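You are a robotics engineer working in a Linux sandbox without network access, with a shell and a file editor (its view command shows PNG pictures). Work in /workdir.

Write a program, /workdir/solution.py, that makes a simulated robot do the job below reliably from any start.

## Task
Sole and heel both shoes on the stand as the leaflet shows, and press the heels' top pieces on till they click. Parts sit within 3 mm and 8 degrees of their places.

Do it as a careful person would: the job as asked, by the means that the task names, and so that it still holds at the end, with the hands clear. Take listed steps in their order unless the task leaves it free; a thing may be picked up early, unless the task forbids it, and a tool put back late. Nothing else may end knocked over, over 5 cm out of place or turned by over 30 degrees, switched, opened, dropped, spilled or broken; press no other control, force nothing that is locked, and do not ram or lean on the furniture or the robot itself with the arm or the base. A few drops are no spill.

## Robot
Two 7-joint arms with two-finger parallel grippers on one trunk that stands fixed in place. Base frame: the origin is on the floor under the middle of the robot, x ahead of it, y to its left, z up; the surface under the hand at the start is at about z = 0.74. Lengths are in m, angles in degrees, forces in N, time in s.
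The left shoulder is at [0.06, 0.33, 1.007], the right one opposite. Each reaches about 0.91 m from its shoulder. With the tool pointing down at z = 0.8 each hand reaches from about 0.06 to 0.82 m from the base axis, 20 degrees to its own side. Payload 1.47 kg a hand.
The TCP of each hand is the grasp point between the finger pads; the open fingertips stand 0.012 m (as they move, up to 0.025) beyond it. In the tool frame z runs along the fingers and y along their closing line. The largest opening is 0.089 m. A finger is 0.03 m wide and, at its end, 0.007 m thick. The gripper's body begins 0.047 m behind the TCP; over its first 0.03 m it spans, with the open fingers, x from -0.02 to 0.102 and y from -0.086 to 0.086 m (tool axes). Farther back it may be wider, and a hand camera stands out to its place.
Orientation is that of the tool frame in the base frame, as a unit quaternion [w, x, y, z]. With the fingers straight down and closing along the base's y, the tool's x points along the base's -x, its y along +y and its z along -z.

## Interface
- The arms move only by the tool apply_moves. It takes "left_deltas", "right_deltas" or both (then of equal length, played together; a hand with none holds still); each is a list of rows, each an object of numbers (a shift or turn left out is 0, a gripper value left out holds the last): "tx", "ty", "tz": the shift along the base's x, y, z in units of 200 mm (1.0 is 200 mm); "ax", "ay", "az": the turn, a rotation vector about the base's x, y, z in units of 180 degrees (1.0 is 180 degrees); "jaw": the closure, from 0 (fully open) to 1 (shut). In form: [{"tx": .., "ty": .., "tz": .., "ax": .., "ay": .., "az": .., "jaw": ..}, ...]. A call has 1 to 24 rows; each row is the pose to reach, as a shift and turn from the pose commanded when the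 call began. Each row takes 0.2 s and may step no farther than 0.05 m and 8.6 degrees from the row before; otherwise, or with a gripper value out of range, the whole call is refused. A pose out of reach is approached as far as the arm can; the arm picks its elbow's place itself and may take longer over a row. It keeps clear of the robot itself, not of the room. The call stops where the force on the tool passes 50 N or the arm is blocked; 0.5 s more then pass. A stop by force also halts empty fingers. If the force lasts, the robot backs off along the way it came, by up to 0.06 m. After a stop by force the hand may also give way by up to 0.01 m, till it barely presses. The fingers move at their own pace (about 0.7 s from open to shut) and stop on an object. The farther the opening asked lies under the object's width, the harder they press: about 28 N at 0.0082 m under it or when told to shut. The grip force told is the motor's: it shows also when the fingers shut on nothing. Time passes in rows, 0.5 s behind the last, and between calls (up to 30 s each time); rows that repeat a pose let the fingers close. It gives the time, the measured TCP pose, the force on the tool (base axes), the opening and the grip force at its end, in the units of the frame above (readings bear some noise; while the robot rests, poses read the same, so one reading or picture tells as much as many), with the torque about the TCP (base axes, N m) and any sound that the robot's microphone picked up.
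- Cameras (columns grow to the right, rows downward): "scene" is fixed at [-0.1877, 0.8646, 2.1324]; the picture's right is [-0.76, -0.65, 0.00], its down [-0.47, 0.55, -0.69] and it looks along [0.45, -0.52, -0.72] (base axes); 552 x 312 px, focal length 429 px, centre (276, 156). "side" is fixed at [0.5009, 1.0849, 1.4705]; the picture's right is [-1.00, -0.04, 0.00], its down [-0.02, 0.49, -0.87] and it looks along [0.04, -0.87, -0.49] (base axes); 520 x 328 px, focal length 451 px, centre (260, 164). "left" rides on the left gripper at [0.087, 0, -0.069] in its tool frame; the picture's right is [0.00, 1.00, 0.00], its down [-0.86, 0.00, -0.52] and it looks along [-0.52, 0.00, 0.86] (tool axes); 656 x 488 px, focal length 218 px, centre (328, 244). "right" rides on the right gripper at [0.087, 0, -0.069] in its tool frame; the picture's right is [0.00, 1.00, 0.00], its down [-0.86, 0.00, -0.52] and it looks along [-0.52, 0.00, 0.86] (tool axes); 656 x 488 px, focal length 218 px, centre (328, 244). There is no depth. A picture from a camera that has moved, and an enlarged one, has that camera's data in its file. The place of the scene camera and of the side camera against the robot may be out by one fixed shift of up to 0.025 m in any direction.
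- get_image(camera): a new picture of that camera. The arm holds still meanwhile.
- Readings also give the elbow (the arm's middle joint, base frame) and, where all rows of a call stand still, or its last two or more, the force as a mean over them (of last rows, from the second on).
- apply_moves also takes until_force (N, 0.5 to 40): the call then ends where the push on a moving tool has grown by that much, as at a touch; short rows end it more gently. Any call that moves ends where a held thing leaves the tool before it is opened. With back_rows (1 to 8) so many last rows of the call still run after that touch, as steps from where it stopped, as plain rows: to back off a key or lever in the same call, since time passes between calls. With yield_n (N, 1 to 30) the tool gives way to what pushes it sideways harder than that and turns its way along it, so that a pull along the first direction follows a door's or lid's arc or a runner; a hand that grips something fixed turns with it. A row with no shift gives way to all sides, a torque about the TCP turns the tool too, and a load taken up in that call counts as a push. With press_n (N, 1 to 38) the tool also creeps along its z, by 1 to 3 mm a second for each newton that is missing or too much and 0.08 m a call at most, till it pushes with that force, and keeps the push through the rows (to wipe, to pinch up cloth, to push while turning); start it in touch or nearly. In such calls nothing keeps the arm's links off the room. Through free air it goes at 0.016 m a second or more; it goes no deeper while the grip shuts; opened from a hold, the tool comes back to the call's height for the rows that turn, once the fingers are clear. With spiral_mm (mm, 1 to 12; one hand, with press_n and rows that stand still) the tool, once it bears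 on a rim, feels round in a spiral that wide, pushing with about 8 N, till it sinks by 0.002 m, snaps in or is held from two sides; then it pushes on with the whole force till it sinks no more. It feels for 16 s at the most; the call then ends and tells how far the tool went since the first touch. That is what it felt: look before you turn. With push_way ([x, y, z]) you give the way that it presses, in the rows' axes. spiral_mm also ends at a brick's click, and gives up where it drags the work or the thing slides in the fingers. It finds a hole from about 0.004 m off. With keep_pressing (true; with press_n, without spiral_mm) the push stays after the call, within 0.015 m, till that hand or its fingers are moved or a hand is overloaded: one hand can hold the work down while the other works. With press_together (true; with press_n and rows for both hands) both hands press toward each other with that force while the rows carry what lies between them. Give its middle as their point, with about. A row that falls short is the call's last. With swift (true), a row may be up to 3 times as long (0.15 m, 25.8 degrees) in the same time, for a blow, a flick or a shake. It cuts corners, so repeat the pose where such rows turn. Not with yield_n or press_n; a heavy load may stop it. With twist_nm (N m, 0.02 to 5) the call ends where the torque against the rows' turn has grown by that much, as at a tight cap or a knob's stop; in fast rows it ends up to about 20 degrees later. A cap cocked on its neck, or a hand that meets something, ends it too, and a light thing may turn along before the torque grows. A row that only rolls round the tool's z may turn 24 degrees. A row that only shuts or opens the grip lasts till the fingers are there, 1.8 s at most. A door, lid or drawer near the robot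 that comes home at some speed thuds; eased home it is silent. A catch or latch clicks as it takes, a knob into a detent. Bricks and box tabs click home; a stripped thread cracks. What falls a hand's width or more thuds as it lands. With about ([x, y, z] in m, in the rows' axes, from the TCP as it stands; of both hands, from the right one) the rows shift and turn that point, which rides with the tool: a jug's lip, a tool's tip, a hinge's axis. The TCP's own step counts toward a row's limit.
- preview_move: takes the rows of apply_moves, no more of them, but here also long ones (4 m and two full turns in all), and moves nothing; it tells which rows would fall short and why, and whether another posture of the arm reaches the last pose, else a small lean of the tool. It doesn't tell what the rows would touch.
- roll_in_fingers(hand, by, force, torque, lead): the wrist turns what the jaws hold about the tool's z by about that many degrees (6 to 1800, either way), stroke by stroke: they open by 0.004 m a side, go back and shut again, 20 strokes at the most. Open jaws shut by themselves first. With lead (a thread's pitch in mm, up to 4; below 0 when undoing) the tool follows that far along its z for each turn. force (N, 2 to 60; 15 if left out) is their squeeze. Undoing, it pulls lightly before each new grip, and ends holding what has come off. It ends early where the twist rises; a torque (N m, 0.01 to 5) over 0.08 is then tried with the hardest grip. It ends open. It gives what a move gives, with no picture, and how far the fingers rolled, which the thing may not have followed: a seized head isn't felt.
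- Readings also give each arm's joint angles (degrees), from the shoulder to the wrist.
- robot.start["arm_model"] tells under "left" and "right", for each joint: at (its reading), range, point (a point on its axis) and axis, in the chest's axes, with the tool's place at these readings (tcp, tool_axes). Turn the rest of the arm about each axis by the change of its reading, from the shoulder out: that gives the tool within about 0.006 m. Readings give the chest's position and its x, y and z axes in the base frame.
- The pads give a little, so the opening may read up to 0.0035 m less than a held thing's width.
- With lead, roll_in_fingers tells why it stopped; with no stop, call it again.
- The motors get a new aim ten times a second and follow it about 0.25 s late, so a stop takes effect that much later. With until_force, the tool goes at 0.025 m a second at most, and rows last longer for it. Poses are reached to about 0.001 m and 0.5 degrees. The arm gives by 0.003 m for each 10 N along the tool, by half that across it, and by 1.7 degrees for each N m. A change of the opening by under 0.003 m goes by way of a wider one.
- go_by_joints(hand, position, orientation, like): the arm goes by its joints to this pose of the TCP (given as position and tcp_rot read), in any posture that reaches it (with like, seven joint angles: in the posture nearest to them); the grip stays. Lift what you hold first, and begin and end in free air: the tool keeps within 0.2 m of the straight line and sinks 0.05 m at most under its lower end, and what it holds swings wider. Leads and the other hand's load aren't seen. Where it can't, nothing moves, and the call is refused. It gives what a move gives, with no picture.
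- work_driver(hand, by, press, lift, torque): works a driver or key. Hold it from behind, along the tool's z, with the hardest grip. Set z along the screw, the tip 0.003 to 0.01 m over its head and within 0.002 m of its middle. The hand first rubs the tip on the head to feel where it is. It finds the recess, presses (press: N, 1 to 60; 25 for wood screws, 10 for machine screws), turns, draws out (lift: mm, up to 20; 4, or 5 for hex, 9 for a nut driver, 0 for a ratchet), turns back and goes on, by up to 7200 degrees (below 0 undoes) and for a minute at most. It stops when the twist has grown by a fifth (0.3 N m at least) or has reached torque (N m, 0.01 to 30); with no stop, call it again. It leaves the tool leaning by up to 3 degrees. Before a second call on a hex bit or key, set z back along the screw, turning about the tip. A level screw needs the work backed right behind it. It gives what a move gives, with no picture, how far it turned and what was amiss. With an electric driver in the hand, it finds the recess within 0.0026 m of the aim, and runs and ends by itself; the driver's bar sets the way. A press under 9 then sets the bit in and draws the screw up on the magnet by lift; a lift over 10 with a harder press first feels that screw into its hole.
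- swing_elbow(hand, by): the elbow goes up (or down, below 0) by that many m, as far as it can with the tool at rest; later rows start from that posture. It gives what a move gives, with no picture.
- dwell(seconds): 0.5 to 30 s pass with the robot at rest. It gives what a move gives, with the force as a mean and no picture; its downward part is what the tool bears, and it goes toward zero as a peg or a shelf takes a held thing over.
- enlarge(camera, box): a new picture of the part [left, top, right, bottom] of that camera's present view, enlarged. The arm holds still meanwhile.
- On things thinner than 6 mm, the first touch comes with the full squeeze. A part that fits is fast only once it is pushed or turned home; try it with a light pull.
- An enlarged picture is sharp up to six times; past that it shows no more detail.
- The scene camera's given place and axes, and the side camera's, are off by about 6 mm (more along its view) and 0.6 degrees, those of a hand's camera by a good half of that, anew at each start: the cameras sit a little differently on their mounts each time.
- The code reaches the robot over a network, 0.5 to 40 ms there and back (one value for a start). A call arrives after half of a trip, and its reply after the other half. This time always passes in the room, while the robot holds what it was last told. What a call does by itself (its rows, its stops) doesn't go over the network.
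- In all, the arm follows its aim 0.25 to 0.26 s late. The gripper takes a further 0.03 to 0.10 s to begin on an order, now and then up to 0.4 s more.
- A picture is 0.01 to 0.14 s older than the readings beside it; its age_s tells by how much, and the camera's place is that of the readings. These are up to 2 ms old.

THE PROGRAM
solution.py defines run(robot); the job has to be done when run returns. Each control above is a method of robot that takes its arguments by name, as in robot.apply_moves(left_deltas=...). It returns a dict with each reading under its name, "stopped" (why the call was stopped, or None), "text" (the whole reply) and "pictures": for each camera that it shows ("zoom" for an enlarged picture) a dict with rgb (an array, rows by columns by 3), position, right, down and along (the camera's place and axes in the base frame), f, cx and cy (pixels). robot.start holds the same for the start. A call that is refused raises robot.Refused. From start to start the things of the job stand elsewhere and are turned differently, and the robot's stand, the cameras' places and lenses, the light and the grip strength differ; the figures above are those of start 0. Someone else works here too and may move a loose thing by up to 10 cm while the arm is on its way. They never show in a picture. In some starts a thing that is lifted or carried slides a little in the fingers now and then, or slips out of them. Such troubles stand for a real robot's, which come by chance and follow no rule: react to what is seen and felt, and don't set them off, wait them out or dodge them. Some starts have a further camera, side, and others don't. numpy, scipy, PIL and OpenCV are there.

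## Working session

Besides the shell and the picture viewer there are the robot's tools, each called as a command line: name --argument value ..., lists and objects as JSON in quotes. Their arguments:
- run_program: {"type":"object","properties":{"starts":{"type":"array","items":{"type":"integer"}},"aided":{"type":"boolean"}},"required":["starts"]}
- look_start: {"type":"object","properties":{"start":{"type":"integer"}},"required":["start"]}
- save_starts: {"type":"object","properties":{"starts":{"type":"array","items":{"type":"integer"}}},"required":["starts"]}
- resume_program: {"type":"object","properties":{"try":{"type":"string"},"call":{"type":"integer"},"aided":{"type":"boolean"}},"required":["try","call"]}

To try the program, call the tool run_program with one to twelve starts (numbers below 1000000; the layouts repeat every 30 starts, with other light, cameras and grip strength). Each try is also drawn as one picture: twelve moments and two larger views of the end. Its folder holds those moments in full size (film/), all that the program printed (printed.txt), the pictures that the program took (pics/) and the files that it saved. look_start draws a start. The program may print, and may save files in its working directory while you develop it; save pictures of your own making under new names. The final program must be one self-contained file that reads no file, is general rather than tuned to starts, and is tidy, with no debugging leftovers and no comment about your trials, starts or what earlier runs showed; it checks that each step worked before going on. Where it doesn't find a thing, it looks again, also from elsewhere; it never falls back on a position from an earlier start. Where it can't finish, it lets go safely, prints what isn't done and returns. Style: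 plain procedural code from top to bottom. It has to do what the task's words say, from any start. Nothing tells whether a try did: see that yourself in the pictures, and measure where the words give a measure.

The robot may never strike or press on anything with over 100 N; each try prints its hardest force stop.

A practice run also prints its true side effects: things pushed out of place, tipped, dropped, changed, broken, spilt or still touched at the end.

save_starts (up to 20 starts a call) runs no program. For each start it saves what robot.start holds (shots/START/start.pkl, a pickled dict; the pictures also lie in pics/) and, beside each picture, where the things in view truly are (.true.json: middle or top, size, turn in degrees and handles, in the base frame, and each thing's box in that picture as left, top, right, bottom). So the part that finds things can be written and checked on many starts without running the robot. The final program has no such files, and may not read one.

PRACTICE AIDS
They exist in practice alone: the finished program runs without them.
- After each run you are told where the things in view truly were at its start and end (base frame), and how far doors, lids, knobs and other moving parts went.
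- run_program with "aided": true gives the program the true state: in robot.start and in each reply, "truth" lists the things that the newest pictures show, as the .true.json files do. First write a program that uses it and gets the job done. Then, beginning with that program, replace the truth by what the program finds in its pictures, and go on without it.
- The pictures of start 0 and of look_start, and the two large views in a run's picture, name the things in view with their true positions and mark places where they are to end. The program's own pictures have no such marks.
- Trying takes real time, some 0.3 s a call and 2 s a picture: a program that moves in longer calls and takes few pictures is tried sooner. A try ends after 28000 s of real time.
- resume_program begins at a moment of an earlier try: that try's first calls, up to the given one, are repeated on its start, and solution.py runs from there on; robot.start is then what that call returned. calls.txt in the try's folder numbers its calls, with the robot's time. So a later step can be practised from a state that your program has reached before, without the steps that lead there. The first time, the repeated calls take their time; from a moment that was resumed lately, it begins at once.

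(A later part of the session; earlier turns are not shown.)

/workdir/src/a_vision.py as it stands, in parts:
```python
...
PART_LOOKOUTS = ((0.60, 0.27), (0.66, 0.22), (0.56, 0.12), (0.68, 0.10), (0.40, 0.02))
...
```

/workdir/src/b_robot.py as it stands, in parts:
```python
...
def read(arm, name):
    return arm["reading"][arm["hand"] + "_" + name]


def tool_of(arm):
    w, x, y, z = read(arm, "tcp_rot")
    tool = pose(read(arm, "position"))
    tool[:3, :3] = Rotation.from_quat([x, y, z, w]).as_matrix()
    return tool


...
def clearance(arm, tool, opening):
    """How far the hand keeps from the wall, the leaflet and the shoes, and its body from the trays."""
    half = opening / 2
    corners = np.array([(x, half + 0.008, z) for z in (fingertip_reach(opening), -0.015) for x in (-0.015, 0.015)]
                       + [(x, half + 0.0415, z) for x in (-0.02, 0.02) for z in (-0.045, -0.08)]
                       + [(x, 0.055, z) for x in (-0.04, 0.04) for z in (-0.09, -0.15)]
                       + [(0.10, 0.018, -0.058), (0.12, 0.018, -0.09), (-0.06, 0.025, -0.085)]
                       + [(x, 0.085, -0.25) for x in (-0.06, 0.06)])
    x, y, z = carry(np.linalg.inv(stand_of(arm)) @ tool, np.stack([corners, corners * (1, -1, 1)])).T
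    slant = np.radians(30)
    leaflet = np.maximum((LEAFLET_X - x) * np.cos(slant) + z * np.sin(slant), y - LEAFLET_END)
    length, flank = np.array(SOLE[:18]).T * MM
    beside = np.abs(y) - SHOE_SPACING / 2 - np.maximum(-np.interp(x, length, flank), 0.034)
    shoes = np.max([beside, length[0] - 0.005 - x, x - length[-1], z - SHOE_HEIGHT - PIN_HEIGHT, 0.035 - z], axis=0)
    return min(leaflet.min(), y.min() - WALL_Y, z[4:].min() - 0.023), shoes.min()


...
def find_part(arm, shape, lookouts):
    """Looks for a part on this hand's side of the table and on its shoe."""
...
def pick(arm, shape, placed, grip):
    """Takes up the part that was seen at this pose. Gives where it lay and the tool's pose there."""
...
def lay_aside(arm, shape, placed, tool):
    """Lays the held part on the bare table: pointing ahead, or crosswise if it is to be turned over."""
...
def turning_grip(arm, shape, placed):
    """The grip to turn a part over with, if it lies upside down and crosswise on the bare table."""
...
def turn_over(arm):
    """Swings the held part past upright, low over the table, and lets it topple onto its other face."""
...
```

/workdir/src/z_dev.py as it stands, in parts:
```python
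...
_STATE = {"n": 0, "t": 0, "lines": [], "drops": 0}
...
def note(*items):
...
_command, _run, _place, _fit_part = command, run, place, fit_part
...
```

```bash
              and (t["centre"][1] - arm["shoe"][1, 3]) * arm["side"] > -0.1]
        for t in tr:
            note("   truth", t["name"], t["centre"], t["yaw"], t["tilt"], t["foot_top_z"])
    known = ("time_s", "left", "right", "chest")
    extra = [l for l in reply["text"].splitlines() if not l.startswith(known) and "times;" not in l and l != "taken" and "changed by as much" not in l and not l.startswith(("stops so far", "hardest press"))]
    if extra:
        note("TEXT", extra)
    return reply


def place(arm, shape, held):
    rng = _STATE["rng"]
    if _STATE["drops"] or rng.random() >= _DROP:
        return _place(arm, shape, held)
    _STATE["drops"] += 1
    start = within_reach(arm, shifted(arm["aim"], z=rng.uniform(0.90, 0.976) - arm["aim"][2, 3]))
    seat = arm["shoe"] @ shape["seat"]
    share = rng.uniform(0.05, 0.3 if shape["name"] == "outsole" else 0.5)
    goal = shifted(start, *((seat - start)[:2, 3] * share))
    big = 12 if shape["name"] == "outsole" else 35
    goal = goal @ pose(yaw=rng.uniform(-big, big), pitch=rng.uniform(0, big * 1.3))
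    move(arm, start)
    move(arm, within_reach(arm, goal))
    set_fingers(arm, read(arm, "grip_width") + 0.02)
    note("TEST DROP")


def fit_part(arm, shape):
    return _fit_part(arm, shape) if shape["name"] in _PARTS else True


def run(robot):
    _STATE["rng"] = np.random.default_rng(int(robot.start["pictures"]["left"]["rgb"].astype(int).sum()))
    _LOG.append(("cams", {h: make_arm(robot, h, dict(robot.start))["camera"] for h in HANDS}))
    try:
        _run(robot)
    finally:
        _pickle.dump(_LOG, open("log.pkl", "wb"))
        open("notes.txt", "w").write("\n".join(_STATE["lines"]) + "\n")
        print("cpu %.0f" % _time.process_time(), "elbow", min(e[5]["right_elbow"][1] for e in _LOG[4:] if e[0] == "call" and "right_elbow" in e[5]))
E
cat > mk.sh <<'E'
cd /workdir; cat src/a_vision.py src/b_robot.py src/z_dev.py $3 | sed "s/__DROP__/${1:-0}/; s/__PARTS__/${2:-STEPS}/" > solution.py; python3 -c "import ast;ast.parse(open('solution.py').read())"
E
sh mk.sh
cat > t28.py <<'E'
from lg import *
exec(open('src/b_robot.py').read())
import pickle,time
def note(*a): pass
for s,mid in ((1,(0.59,0.015)),(10,(0.54,-0.035)),(2,(0.64,0.015)),(3,(0.54,0.015)),(5,(0.59,-0.085)),(7,(0.59,0.015)),(8,(0.54,0.015)),(9,(0.59,0.015))):
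    views,notes,calls=load('019_start%d'%s); M=mounts(notes); out=[]; done=set()
    for n,it in notes:
        if isinstance(it[0],str) and it[0]=='=====': h,name=it[1:]
        if isinstance(it[0],str) and it[0]=='measure' and it[2]>0.7 and (h,name) not in done:
            done.add((h,name)); side=1 if h=='left' else -1
            arm={'shoe':M[h][1],'side':side,'shoulder':np.array([0.06,0.33*side,1.007])}
            got=[]
            def note(*a): got.append(a)
            t=time.time(); g=choose_grip(arm,SH[h][name],it[1],[]); t=time.time()-t
            out.append('%s%s %s %s'%(h[0],name[:3],g,got[0][2][1:] if got else None))
    print(s,'%.2fs'%t,'; '.join(out))
E
python3 t28.py
```

```text
1 0.71s lsha (0, 0, 0) [0.062, 0.604]; rsha (0, 0, 26) [0.016, 0.516]; lcor (0, 0, 20) [0.051, 0.585]; rcor (0, 0, 20) [0.044, 0.598]; lout (0, 0, 0) [0.027, 0.587]; rout (0, 0, 0) [0.035, 0.599]; lcre (0, 0, 0) [0.056, 0.545]; rcre (0, 0, 0) [0.056, 0.557]; lbro (0, 0, 0) [0.057, 0.552]; rbro (0, 0, 0) [0.057, 0.56]; lora (0, 0, 0) [0.058, 0.551]; rora (0, 0, 4) [0.018, 0.618]; lred (0, 0, 0) [0.057, 0.555]; rred (0, 0, 0) [0.057, 0.567]; ltop (0, 0, 0) [0.059, 0.559]; rtop (0, 0, 0) [0.038, 0.571]
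10 0.51s lsha (0, 0, 0) [0.061, 0.582]; rsha (0, 0, 38) [0.014, 0.411]; lcor (0, 0, 20) [0.051, 0.565]; rcor (0, 0, 20) [0.027, 0.534]; lout (0, 0, 0) [0.037, 0.566]; rout (0, 0, 0) [0.049, 0.536]; lcre (0, 0, 0) [0.056, 0.526]; rcre (0, 0, 0) [0.057, 0.496]; lbro (0, 0, 0) [0.057, 0.557]; rbro (0, 0, 0) [0.057, 0.498]; lora (0, 0, 0) [0.057, 0.533]; rora (0, 0, 0) [0.019, 0.577]; lred (0, 0, 0) [0.057, 0.536]; rred (0, 0, 0) [0.058, 0.506]; ltop (0, 0, 0) [0.059, 0.54]; rtop (0, 0, 0) [0.019, 0.51]
2 0.49s lsha (0, 0, 8) [0.06, 0.615]; rsha (0, 0, 10) [0.033, 0.62]; lcor (0, 0, 24) [0.049, 0.616]; rcor (0, 0, 28) [0.037, 0.617]; lout (0, 0, 4) [0.031, 0.614]; rout (0, 0, 6) [0.035, 0.619]; lcre (0, 0, 0) [0.056, 0.587]; rcre (0, 0, 0) [0.056, 0.6]; lbro (0, 0, 2) [0.056, 0.614]; rbro (0, 0, 0) [0.057, 0.603]; lora (0, 0, 0) [0.057, 0.594]; rora (0, 0, 12) [0.049, 0.616]; lred (0, 0, 0) [0.057, 0.597]; rred (0, 0, 0) [0.058, 0.61]; ltop (0, 0, 0) [0.059, 0.6]; rtop (0, 0, 0) [0.016, 0.613]
3 0.73s lsha (0, 0, 2) [0.061, 0.611]; rsha (0, 0, 0) [0.022, 0.576]; lcor (0, 0, 20) [0.051, 0.541]; rcor (0, 0, 20) [0.052, 0.556]; lout (0, 0, 0) [0.032, 0.543]; rout (0, 0, 0) [0.011, 0.557]; lcre (0, 0, 0) [0.057, 0.502]; rcre (0, 0, 0) [0.056, 0.522]; lbro (0, 0, 8) [0.055, 0.617]; rbro (0, 0, 0) [0.057, 0.52]; lora (0, 0, 0) [0.058, 0.509]; rora (0, 0, 10) [0.018, 0.558]; lred (0, 0, 0) [0.058, 0.573]; rred (0, 0, 0) [0.058, 0.527]; ltop (0, 0, 0) [0.059, 0.517]; rtop (0, 0, 0) [0.05, 0.531]
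5 0.59s lsha (0, 0, 8) [0.06, 0.617]; rsha (0, 0, 8) [0.02, 0.617]; lcor (0, 0, 24) [0.049, 0.62]; rcor (0, 0, 20) [0.027, 0.56]; lout (0, 0, 4) [0.055, 0.616]; rout (0, 0, 0) [0.044, 0.563]; lcre (0, 0, 0) [0.057, 0.592]; rcre (0, 0, 0) [0.057, 0.586]; lbro (0, 0, 2) [0.057, 0.613]; rbro (0, 0, 0) [0.057, 0.523]; lora (0, 0, 0) [0.057, 0.598]; rora (0, 0, 14) [0.015, 0.605]; lred (0, 0, 0) [0.058, 0.601]; rred (0, 0, 0) [0.058, 0.53]; ltop (0, 0, 0) [0.059, 0.604]; rtop (0, 0, 0) [0.02, 0.534]
7 0.48s lsha (0, 0, 0) [0.061, 0.604]; rsha (0, 0, 0) [0.0, 0.616]; lcor (0, 0, 20) [0.051, 0.585]; rcor (0, 0, 20) [0.02, 0.598]; lout (0, 0, 0) [0.031, 0.587]; rout (0, 0, 0) [0.054, 0.599]; lcre (0, 0, 0) [0.056, 0.545]; rcre (0, 0, 0) [0.056, 0.562]; lbro (0, 0, 2) [0.056, 0.611]; rbro (0, 0, 0) [0.057, 0.56]; lora (0, 0, 0) [0.057, 0.551]; rora (0, 0, 6) [0.016, 0.616]; lred (0, 0, 0) [0.057, 0.555]; rred (0, 0, 0) [0.058, 0.567]; ltop (0, 0, 0) [0.059, 0.559]; rtop (0, 0, 0) [0.012, 0.571]
8 0.67s lsha (0, 0, 12) [0.059, 0.618]; rsha (0, 0, 0) [0.033, 0.574]; lcor (0, 0, 20) [0.051, 0.541]; rcor (0, 0, 20) [0.028, 0.556]; lout (0, 0, 0) [0.027, 0.543]; rout (0, 0, 0) [0.039, 0.558]; lcre (0, 0, 0) [0.056, 0.533]; rcre (0, 0, 0) [0.056, 0.517]; lbro (0, 0, 18) [0.052, 0.618]; rbro (0, 0, 0) [0.057, 0.521]; lora (0, 0, 0) [0.057, 0.509]; rora (0, 0, 0) [0.02, 0.578]; lred (0, 0, 0) [0.057, 0.615]; rred (0, 0, 0) [0.057, 0.528]; ltop (0, 0, 0) [0.058, 0.518]; rtop (0, 0, -10) [0.011, 0.571]
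9 0.69s lsha (0, 0, 10) [0.059, 0.615]; rsha (0, 0, 0) [0.04, 0.616]; lcor (0, 0, 20) [0.051, 0.585]; rcor (0, 0, 20) [0.033, 0.598]; lout (0, 0, 0) [0.053, 0.587]; rout (0, 0, 0) [0.034, 0.599]; lcre (0, 0, 0) [0.056, 0.545]; rcre (0, 0, 0) [0.057, 0.558]; lbro (0, 0, 16) [0.053, 0.618]; rbro (0, 0, 0) [0.057, 0.561]; lora (0, 0, 0) [0.057, 0.551]; rora (0, 0, 0) [0.04, 0.603]; lred (0, 0, 0) [0.057, 0.607]; rred (0, 0, 0) [0.058, 0.567]; ltop (0, 0, 0) [0.058, 0.559]; rtop (0, 0, -4) [0.016, 0.587]
```

```bash
cd /workdir; python3 - <<'E'
s=open('src/b_robot.py').read()
a='''+ [(x, 0.085, -0.25) for x in (-0.06, 0.06)])'''
assert a in s
s=s.replace(a,'''+ [(0.07 * np.cos(a), 0.07 * np.sin(a), -0.25) for a in np.linspace(0, np.pi, 5)])''')
open('src/b_robot.py','w').write(s)
E
cat > src/x_flip.py <<'E'


def place(arm, shape, held):
    if _STATE["drops"]:
        return _place(arm, shape, held)
    _STATE["drops"] += 1
    fake = dict(shape, upside_down=True)
    tool = tool_of(arm)
    lay_aside(arm, fake, tool @ held, tool)
    face, placed = find_part(arm, shape, PART_LOOKOUTS[::-1])
    grip = turning_grip(arm, fake, placed)
    note("TEST FLIP", grip)
    if grip and pick(arm, shape, placed, grip)[0] is not None:
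        turn_over(arm)
    note("TEST FLIP END")
E
sh mk.sh 1 '("cork filler","top piece")' src/x_flip.py
```

```text
(no output)
```

run_program --starts '[9,2]' --aided true

```text
start 9: the program ran to its end; ended at 1078 s after 476 calls; force stops 0; side effects: none; picture: runs/020_start9/film.png
truly, at the start (base frame, m): blue shank middle [0.718, -0.36, 0.757], turned 7.0 degrees; right-foot cork filler middle [0.607, -0.375, 0.757], turned 7.0 degrees; right-foot treaded outsole middle [0.59, -0.192, 0.758], turned 7.0 degrees; cream heel lift middle [0.648, -0.287, 0.758], turned 7.0 degrees; brown heel lift middle [0.486, -0.308, 0.758], turned 7.0 degrees; orange heel lift middle [0.731, -0.277, 0.758], turned 7.0 degrees; red heel lift middle [0.569, -0.298, 0.758], turned 7.0 degrees; blue shank middle [0.786, 0.44, 0.757], turned 6.0 degrees; left-foot cork filler middle [0.675, 0.429, 0.757], turned 6.0 degrees; left-foot treaded outsole middle [0.699, 0.247, 0.758], turned 6.0 degrees; cream heel lift middle [0.653, 0.345, 0.758], turned 6.0 degrees; brown heel lift middle [0.817, 0.361, 0.758], turned 6.0 degrees; orange heel lift middle [0.573, 0.337, 0.758], turned 6.0 degrees; red heel lift middle [0.737, 0.353, 0.758], turned 6.0 degrees; black heel top piece middle [0.502, -0.388, 0.759], turned 7.0 degrees; black heel top piece middle [0.569, 0.418, 0.759], turned 6.0 degrees
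truly, at the end (base frame, m): blue shank middle [0.718, -0.36, 0.757], turned 7.0 degrees; right-foot cork filler middle [0.742, -0.045, 0.868], turned -1.0 degrees; right-foot treaded outsole middle [0.59, -0.192, 0.758], turned 7.0 degrees; cream heel lift middle [0.648, -0.287, 0.758], turned 7.0 degrees; brown heel lift middle [0.486, -0.308, 0.758], turned 7.0 degrees; orange heel lift middle [0.731, -0.277, 0.758], turned 7.0 degrees; red heel lift middle [0.569, -0.298, 0.758], turned 7.0 degrees; blue shank middle [0.786, 0.44, 0.757], turned 6.0 degrees; left-foot cork filler middle [0.743, 0.076, 0.868], turned 0.0 degrees; left-foot treaded outsole middle [0.699, 0.247, 0.758], turned 6.0 degrees; cream heel lift middle [0.653, 0.345, 0.758], turned 6.0 degrees; brown heel lift middle [0.817, 0.361, 0.758], turned 6.0 degrees; orange heel lift middle [0.573, 0.337, 0.758], turned 6.0 degrees; red heel lift middle [0.737, 0.353, 0.758], turned 6.0 degrees; black heel top piece middle [0.35, -0.035, 0.745], turned 90.0 degrees; black heel top piece middle [0.352, 0.077, 0.745], turned -84.0 degrees
#395 892s FAILED left top piece
#476 1078s FAILED right top piece
cpu 419 elbow -0.3545

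start 2: the program ran to its end; ended at 2205 s after 708 calls; force stops 2, the hardest at 75 N; side effects: pressed on dado with the arm or base; picture: runs/020_start2/film.png
truly, at the start (base frame, m): blue shank middle [0.783, -0.364, 0.757], turned 6.0 degrees; right-foot cork filler middle [0.672, -0.375, 0.757], turned 6.0 degrees; right-foot treaded outsole middle [0.66, -0.193, 0.758], turned 6.0 degrees; cream heel lift middle [0.715, -0.289, 0.758], turned 6.0 degrees; brown heel lift middle [0.553, -0.306, 0.758], turned 6.0 degrees; orange heel lift middle [0.798, -0.281, 0.758], turned 6.0 degrees; red heel lift middle [0.636, -0.297, 0.758], turned 6.0 degrees; blue shank middle [0.727, 0.41, 0.757], turned 2.0 degrees; left-foot cork filler middle [0.615, 0.406, 0.757], turned 2.0 degrees; left-foot treaded outsole middle [0.629, 0.224, 0.758], turned 2.0 degrees; cream heel lift middle [0.588, 0.324, 0.758], turned 2.0 degrees; brown heel lift middle [0.753, 0.33, 0.758], turned 2.0 degrees; orange heel lift middle [0.508, 0.32, 0.758], turned 2.0 degrees; red heel lift middle [0.673, 0.327, 0.758], turned 2.0 degrees; black heel top piece middle [0.567, -0.386, 0.759], turned 6.0 degrees; black heel top piece middle [0.509, 0.401, 0.759], turned 2.0 degrees
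truly, at the end (base frame, m): blue shank middle [0.783, -0.364, 0.757], turned 6.0 degrees; right-foot cork filler middle [0.426, -0.009, 0.743], turned -33.0 degrees; right-foot treaded outsole middle [0.66, -0.193, 0.758], turned 6.0 degrees; cream heel lift middle [0.715, -0.289, 0.758], turned 6.0 degrees; brown heel lift middle [0.553, -0.306, 0.758], turned 6.0 degrees; orange heel lift middle [0.798, -0.281, 0.758], turned 6.0 degrees; red heel lift middle [0.636, -0.297, 0.758], turned 6.0 degrees; blue shank middle [0.727, 0.41, 0.757], turned 2.0 degrees; left-foot cork filler middle [0.792, 0.075, 0.868], turned 0.0 degrees; left-foot treaded outsole middle [0.629, 0.224, 0.758], turned 2.0 degrees; cream heel lift middle [0.588, 0.324, 0.758], turned 2.0 degrees; brown heel lift middle [0.753, 0.33, 0.758], turned 2.0 degrees; orange heel lift middle [0.508, 0.32, 0.758], turned 2.0 degrees; red heel lift middle [0.673, 0.327, 0.758], turned 2.0 degrees; black heel top piece middle [0.567, -0.386, 0.759], turned 6.0 degrees; black heel top piece middle [0.395, 0.103, 0.745], turned -77.0 degrees
(upper arm on something out
#669 2076s TEXT ['the right upper arm leant on something, up to 24 N', 'stopped in row 3 (right hand): the arm was blocked (upper arm on something out
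#672 2085s TEXT ['the right upper arm leant on something, up to 39 N', 'stopped in row 2 (right hand): the arm was blocked (upper arm on something out
#673 2086s TEXT ['the right upper arm leant on something, up to 18 N', 'stopped in row 3 (right hand): the arm was blocked (upper arm on something out
#676 2098s TEXT ['the right upper arm leant on something, up to 73 N', 'stopped in row 3 (right hand): the arm was blocked (upper arm on something out
#679 2108s TEXT ['the right upper arm leant on something, up to 64 N', 'stopped in row 3 (right hand): the arm was blocked (upper arm on something out
#680 2109s TEXT ['the right upper arm leant on something, up to 25 N', 'stopped in row 3 (right hand): the arm was blocked (upper arm on something out
#683 2120s TEXT ['the right upper arm leant on something, up to 37 N', 'stopped in row 2 (right hand): the arm was blocked (upper arm on something out
#686 2129s TEXT ['the right upper arm leant on something, up to 31 N', 'stopped in row 4 (right hand): the arm was blocked; the commanded pose is now 
#687 2131s TEXT ['the right upper arm leant on something, up to 46 N', 'stopped in row 2 (right hand): the arm was blocked (upper arm on something out
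#690 2140s TEXT ['the right upper arm leant on something, up to 25 N', 'stopped in row 3 (right hand): the arm was blocked (upper arm on something out
#691 2142s TEXT ['the right upper arm leant on something, up to 46 N', 'stopped in row 3 (right hand): the arm was blocked (upper arm on something out
#694 2153s TEXT ['the right upper arm leant on something, up to 19 N', 'stopped in row 3 (right hand): the arm was blocked (upper arm on something out
#697 2164s TEXT ['the right upper arm leant on something, up to 37 N', 'stopped in row 2 (right hand): the arm was blocked (upper arm on something out
#701 2178s TEXT ['the right upper arm leant on something, up to 45 N', 'stopped in row 2 (right hand): the arm was blocked (upper arm on something out
#704 2190s TEXT ['the right upper arm leant on something, up to 18 N', 'stopped in row 3 (right hand): the arm was blocked (upper arm on something out
#708 2205s TEXT ['the right upper arm leant on something, up to 41 N', 'stopped in row 2 (right hand): the arm was blocked (upper arm on something out
#708 2205s FAILED right top piece
cpu 1531 elbow -0.433
```

```bash
cd /workdir; sed -n 1,125p runs/020_start9/notes.txt | cut -c1-210
```

```text
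#4 12s tuck [-11.9, -2.6, 18.5, 112.6, -1.6, 50.0, 7.3] [12.8, -2.5, -5.8, 112.6, -3.1, 50.1, 8.3] None [0.1, 0.94, 0.12, 3.59, 0.44, -4.24]
#4 12s ===== left shoe
#7 14s identify [590.3 74.3 871.0 | 0.0 0.0 0.0] 0.6861 False [591.3 74.8 868.5 | -0.2 -0.0 -0.0]
#8 14s identify [593.3 -27.7 871.0 | -6.0 0.0 0.0] 0.2233 False [592.3 -24.1 868.3 | -8.2 -0.0 0.0]
#20 40s first [590.5 75.2 868.6 | -0.1 -0.0 -0.0] [-0.49, 1.0, 0.2] [0.03, -0.04, -0.08] [0.78, 0.64, 0.8, 0.81, 0.65, 0.66]
#23 46s shoe [590.6 75.2 871.2 | -0.0 -0.0 -0.0] [-0.63, 2.05, -2.28] [0.12, -0.01, -0.1] [0.79, 0.62, 0.72, 0.8, 0.65, 0.64]
#25 52s ===== right shoe
#27 55s tuck [19.1, -3.9, 3.2, 113.6, -9.2, 52.1, 27.0] [36.2, -3.9, -13.4, 113.4, -10.7, 52.3, 28.1] None [0.74, 0.02, -0.43, 1.48, 0.44, 3.1]
#29 55s identify [590.3 -45.7 871.0 | 0.0 0.0 0.0] 0.5599 False [590.0 -46.3 874.7 | 0.2 -0.0 0.0]
#30 55s identify [590.3 68.3 871.0 | 3.0 0.0 0.0] 0.2233 False [591.7 49.6 876.2 | 9.2 -0.0 -0.0]
#31 55s identify [581.3 -51.7 891.0 | 0.0 0.0 0.0] 0.5599 False [590.0 -46.3 874.7 | 0.2 -0.0 0.0]
#32 55s identify [593.3 56.3 891.0 | 0.0 0.0 0.0] 0.3322 False [569.1 40.4 895.6 | 2.7 -4.3 -13.2]
#33 55s identify [587.3 -39.7 851.0 | 3.0 0.0 0.0] 0.5534 False [590.1 -46.3 874.6 | 0.2 -0.0 0.0]
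#34 55s identify [584.3 86.3 851.0 | 0.0 0.0 0.0] 0.2006 False [604.1 89.6 852.8 | 2.8 0.0 0.0]
#37 82s identify [593.3 -45.7 871.0 | 0.0 0.0 0.0] 0.8447 False [590.4 -46.3 874.2 | 0.2 -0.0 -0.0]
#49 105s first [590.7 -44.9 871.3 | 0.1 -0.0 0.0] [-0.59, -1.32, 2.64] [-0.09, -0.18, 0.08] [0.74, 0.77, 0.88, 0.69, 0.74, 0.68]
#52 111s shoe [590.7 -44.9 870.8 | 0.1 -0.0 0.0] [-0.61, -1.45, 3.08] [-0.1, -0.17, 0.08] [0.74, 0.78, 0.87, 0.68, 0.74, 0.68]
#54 117s ===== left shank
#54 117s ===== right shank
#54 117s ===== left cork filler
#55 117s    truth left-foot cork filler [0.675, 0.429, 0.757] 6 0 [0.754, 0.76]
#56 117s    truth left-foot cork filler [0.675, 0.429, 0.757] 6 0 [0.754, 0.76]
#56 117s identify [658.3 428.8 758.2 | 18.0 0.0 0.0] 1 False [657.3 427.6 760.0 | 17.4 -0.0 -0.0]
#56 117s plan (0, 0, 20) [1.193, 0.051, 0.586] 195
#59 122s    truth left-foot cork filler [0.675, 0.429, 0.757] 6 0 [0.754, 0.76]
#59 122s measure [656.9 427.6 760.1 | 17.3 -0.0 0.0] 1
#61 124s    truth left-foot cork filler [0.675, 0.429, 0.757] 6 0 [0.754, 0.76]
#61 124s measure [656.8 427.5 760.3 | 17.3 -0.0 0.0] 1
#63 128s   settle [-0.96, -0.77, -0.43] False [-0.2, -0.1, 0.2]
#64 130s grip 0.05471 0.0547 21 [-0.2, 0.1, 2.1] [-0.26, -0.87, 0.17] [18.2, 35.4, -26.0, 113.5, 33.0, 16.9, -13.7]
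#70 145s laid stopped in row 13 (left hand): the force on the tool changed by as much as was asked; the commanded pose now lies on the row's line, as far along as the tool got [0.39, 0.23, 0.36] [349.8 54.8 765
#75 154s    truth left-foot cork filler [0.347, 0.037, 0.743] -101 0 [0.74, 0.746]
#76 154s    truth left-foot cork filler [0.347, 0.037, 0.743] -101 0 [0.74, 0.746]
#76 154s identify [353.6 58.2 758.2 | -90.0 0.0 0.0] 1 False [350.6 55.4 744.4 | -89.4 -0.0 0.0]
#76 154s TEST FLIP (0, 0, -36)
#79 162s    truth left-foot cork filler [0.347, 0.037, 0.743] -101 0 [0.74, 0.746]
#79 162s measure [350.2 55.0 745.9 | -89.3 0.0 -0.0] 0.958
#81 164s    truth left-foot cork filler [0.347, 0.037, 0.743] -101 0 [0.74, 0.746]
#81 164s measure [350.2 54.7 745.9 | -89.3 0.0 -0.0] 0.993
#83 168s   settle [0.28, 0.19, -0.28] False [0.5, -0.5, -0.6]
#84 170s grip 0.05471 0.055 20.7 [-0.9, -0.2, 3.0] [-0.12, -0.11, 1.62] [53.4, 27.9, 0.6, 116.3, -21.9, 67.7, -21.1]
#89 182s over None [350.8 56.1 787.7 | -88.9 -76.2 179.2] [33.3, 26.5, -21.8, 149.1, 102.8, 84.1, -171.6] [0.2154, 0.2531, 1.2485] [0.0, -0.3, -0.1]
#92 188s TEST FLIP END
#97 197s    truth left-foot cork filler [0.369, 0.079, 0.743] 79 180 [0.74, 0.746]
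#97 197s measure [724.6 74.6 864.6 | 11.5 0.0 -0.0] 0
#100 200s    truth left-foot cork filler [0.369, 0.079, 0.743] 79 180 [0.74, 0.746]
#100 200s measure [723.8 74.9 866.9 | 10.4 -0.0 -0.0] 0
#100 200s NOT PLACED False
#102 205s    truth left-foot cork filler [0.369, 0.079, 0.743] 79 180 [0.74, 0.746]
#103 205s    truth left-foot cork filler [0.369, 0.079, 0.743] 79 180 [0.74, 0.746]
#103 205s identify [584.2 -15.9 758.2 | -180.0 0.0 0.0] 0.4056 True [567.7 -5.6 766.3 | 8.1 -4.4 14.1]
#104 205s    truth left-foot cork filler [0.369, 0.079, 0.743] 79 180 [0.74, 0.746]
#104 205s identify [580.5 86.1 882.2 | 36.0 0.0 0.0] 0.4056 False [584.6 85.0 891.8 | 85.1 -14.0 -16.1]
#105 205s    truth left-foot cork filler [0.369, 0.079, 0.743] 79 180 [0.74, 0.746]
#105 205s identify [607.5 107.1 902.2 | -174.0 0.0 0.0] 0.3497 False [596.2 115.1 915.8 | 58.7 -16.6 -9.7]
#106 205s    truth left-foot cork filler [0.369, 0.079, 0.743] 79 180 [0.74, 0.746]
#106 205s identify [595.5 131.1 922.2 | -18.0 0.0 0.0] 0.4615 False [606.4 127.7 937.0 | 110.3 -16.5 -12.3]
#108 232s    truth left-foot cork filler [0.369, 0.079, 0.743] 79 180 [0.74, 0.746]
#109 232s    truth left-foot cork filler [0.369, 0.079, 0.743] 79 180 [0.74, 0.746]
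#109 232s identify [559.5 0.6 758.2 | 174.0 0.0 0.0] 0.3147 True [544.8 12.4 768.7 | 10.1 -2.0 -22.9]
#110 232s    truth left-foot cork filler [0.369, 0.079, 0.743] 79 180 [0.74, 0.746]
#110 232s identify [518.3 -11.8 746.2 | 42.0 0.0 0.0] 0.3776 True [524.7 0.8 761.0 | -153.4 13.8 -12.4]
#111 232s    truth left-foot cork filler [0.369, 0.079, 0.743] 79 180 [0.74, 0.746]
#111 232s identify [580.5 83.1 882.2 | 36.0 0.0 0.0] 0.3776 True [592.1 87.3 877.2 | 1.7 4.0 12.7]
#112 232s    truth left-foot cork filler [0.369, 0.079, 0.743] 79 180 [0.74, 0.746]
#112 232s identify [604.5 95.1 902.2 | 90.0 0.0 0.0] 0.3077 False [595.8 107.5 903.3 | -25.3 0.0 -0.0]
#113 232s    truth left-foot cork filler [0.369, 0.079, 0.743] 79 180 [0.74, 0.746]
#113 232s identify [610.5 122.1 922.2 | -24.0 0.0 0.0] 0.4755 False [610.2 107.1 922.7 | 91.4 -19.0 -8.0]
#114 232s    truth left-foot cork filler [0.369, 0.079, 0.743] 79 180 [0.74, 0.746]
#114 232s identify [601.5 20.1 922.2 | 42.0 0.0 0.0] 0.3776 True [613.5 21.5 924.7 | 74.0 -16.4 4.4]
#116 268s    truth left-foot cork filler [0.369, 0.079, 0.743] 79 180 [0.74, 0.746]
#117 268s    truth left-foot cork filler [0.369, 0.079, 0.743] 79 180 [0.74, 0.746]
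#117 268s identify [374.2 66.5 758.2 | 84.0 0.0 0.0] 0.6154 True [368.0 62.1 747.5 | 67.3 -0.0 -0.0]
#118 268s    truth left-foot cork filler [0.369, 0.079, 0.743] 79 180 [0.74, 0.746]
#118 268s identify [600.7 45.9 758.2 | -180.0 0.0 0.0] 0.3636 False [601.1 44.1 772.6 | 171.0 10.5 19.7]
#122 287s    truth left-foot cork filler [0.369, 0.079, 0.743] 79 180 [0.74, 0.746]
#122 287s measure [365.6 60.6 745.8 | 67.4 -0.0 0.0] 1
#124 289s    truth left-foot cork filler [0.369, 0.079, 0.743] 79 180 [0.74, 0.746]
#124 289s measure [365.8 60.4 745.9 | 67.4 -0.0 0.0] 1
#126 293s   settle [-0.54, -0.54, 0.06] False [-0.5, 0.6, -0.1]
#127 295s grip 0.05471 0.055 20.9 [-1.0, -0.8, 2.6] [-0.04, -1.24, 1.36] [44.5, 24.4, 11.4, 123.7, -39.7, 61.7, -28.0]
#132 307s over None [350.2 55.2 788.0 | -90.5 -76.1 -179.6] [17.5, 24.7, -6.5, 148.9, 100.1, 77.5, -172.9] [0.2204, 0.2855, 1.2522] [0.0, -1.3, -0.6]
#138 320s    truth left-foot cork filler [0.356, 0.054, 0.743] -113 0 [0.74, 0.746]
#139 320s    truth left-foot cork filler [0.356, 0.054, 0.743] -113 0 [0.74, 0.746]
#139 320s identify [370.1 74.7 758.2 | -102.0 0.0 0.0] 1 False [363.7 71.6 744.5 | -101.2 -0.0 0.0]
#139 320s plan (0, 0, 20) [2.124, 0.035, 0.586] 286
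#141 326s    truth left-foot cork filler [0.356, 0.054, 0.743] -113 0 [0.74, 0.746]
#141 326s measure [363.3 71.8 746.1 | -101.2 -0.0 0.0] 1
#143 328s    truth left-foot cork filler [0.356, 0.054, 0.743] -113 0 [0.74, 0.746]
#143 328s measure [363.4 71.5 746.3 | -101.3 -0.0 0.0] 1
#145 332s   settle [-0.52, -0.73, -0.52] False [-0.3, -0.8, -0.5]
#146 334s grip 0.05471 0.055 20.8 [-1.1, 0.7, 3.0] [0.28, -0.43, 1.08] [20.8, 9.4, 16.4, 147.3, 46.8, 21.2, -107.9]
#152 346s travel None [21.8, 39.8, 3.0, 74.9, -17.6, 50.1, 45.5]
#153 346s    truth left-foot cork filler [0.744, 0.075, 0.889] 0 0 [0.886, 0.892]
#153 346s in hand [0.51, 0.17, 0.24] [-0.08, -1.82, 0.06] 0.9658 0.055 [725.2 74.8 892.8 | 12.1 -1.9 -0.2]
#155 349s   settle [0.64, 0.78, 0.01] True [-0.8, 0.3, 0.4]
#160 355s    truth left-foot cork filler [0.743, 0.076, 0.868] 0 0 [0.865, 0.871]
#160 355s measure [724.4 76.6 870.8 | 12.1 -0.0 0.0] 0.993
#160 355s check [-0.01, 0.81, -0.36] [0.02, 0.01, 0.18]
#162 360s ===== right cork filler
#163 360s    truth right-foot cork filler [0.607, -0.375, 0.757] 7 0 [0.754, 0.76]
#164 360s    truth right-foot cork filler [0.607, -0.375, 0.757] 7 0 [0.754, 0.76]
#164 360s identify [588.4 -376.6 757.8 | -6.0 0.0 0.0] 0.979 False [589.6 -377.5 759.1 | -4.6 -0.0 0.0]
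#164 360s plan (0, 0, 20) [1.051, 0.041, 0.599] 147
#167 365s    truth right-foot cork filler [0.607, -0.375, 0.757] 7 0 [0.754, 0.76]
#167 365s measure [589.8 -377.7 760.1 | -4.3 -0.0 -0.0] 0.993
#169 367s    truth right-foot cork filler [0.607, -0.375, 0.757] 7 0 [0.754, 0.76]
#169 367s measure [589.6 -377.6 760.1 | -4.3 -0.0 -0.0] 1
#171 371s   settle [0.29, -0.08, 0.23] False [-0.4, 0.1, 0.2]
#172 373s grip 0.05471 0.0549 20.5 [0.0, -0.3, -0.6] [0.19, -0.18, 0.23] [4.2, 22.3, -7.0, 131.5, 20.0, 6.7, -17.2]
#178 387s laid None [0.59, 0.01, 0.82] [350.6 -26.5 765.5 | -89.9 -20.0 -179.6] [28.8, 23.2, 23.6, 123.8, -27.2, 53.9, 161.7]
#183 397s    truth right-foot cork filler [0.356, -0.043, 0.743] -78 0 [0.74, 0.746]
#184 397s    truth right-foot cork filler [0.356, -0.043, 0.743] -78 0 [0.74, 0.746]
#184 397s identify [357.8 -26.6 757.8 | -90.0 0.0 0.0] 1 False [351.7 -24.2 744.5 | -90.0 -0.0 0.0]
#184 397s TEST FLIP (0, 180, -36)
#187 404s    truth right-foot cork filler [0.356, -0.043, 0.743] -78 0 [0.74, 0.746]
#187 404s measure [351.8 -25.4 745.8 | -89.7 -0.0 0.0] 0.986
#189 406s    truth right-foot cork filler [0.321, -0.117, 0.743] -96 0 [0.74, 0.746]
#189 406s measure [344.9 -0.9 757.8 | -74.2 8.3 -7.1] 0
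#191 412s   settle [0.32, 0.01, 0.46] False [0.5, -0.3, 0.2]
#192 414s grip 0.05471 0 17.9 [-2.7, 1.4, 7.1] [-0.58, 1.31, 3.26] [41.6, 32.7, 16.2, 109.4, -28.1, 73.6, -16.0]
#195 419s TEST FLIP END
#201 429s    truth right-foot cork filler [0.321, -0.117, 0.743] -96 0 [0.74, 0.746]
#201 429s measure [724.6 -47.3 862.7 | -10.3 0.0 -0.0] 0
#204 433s    truth right-foot cork filler [0.321, -0.117, 0.743] -96 0 [0.74, 0.746]
```

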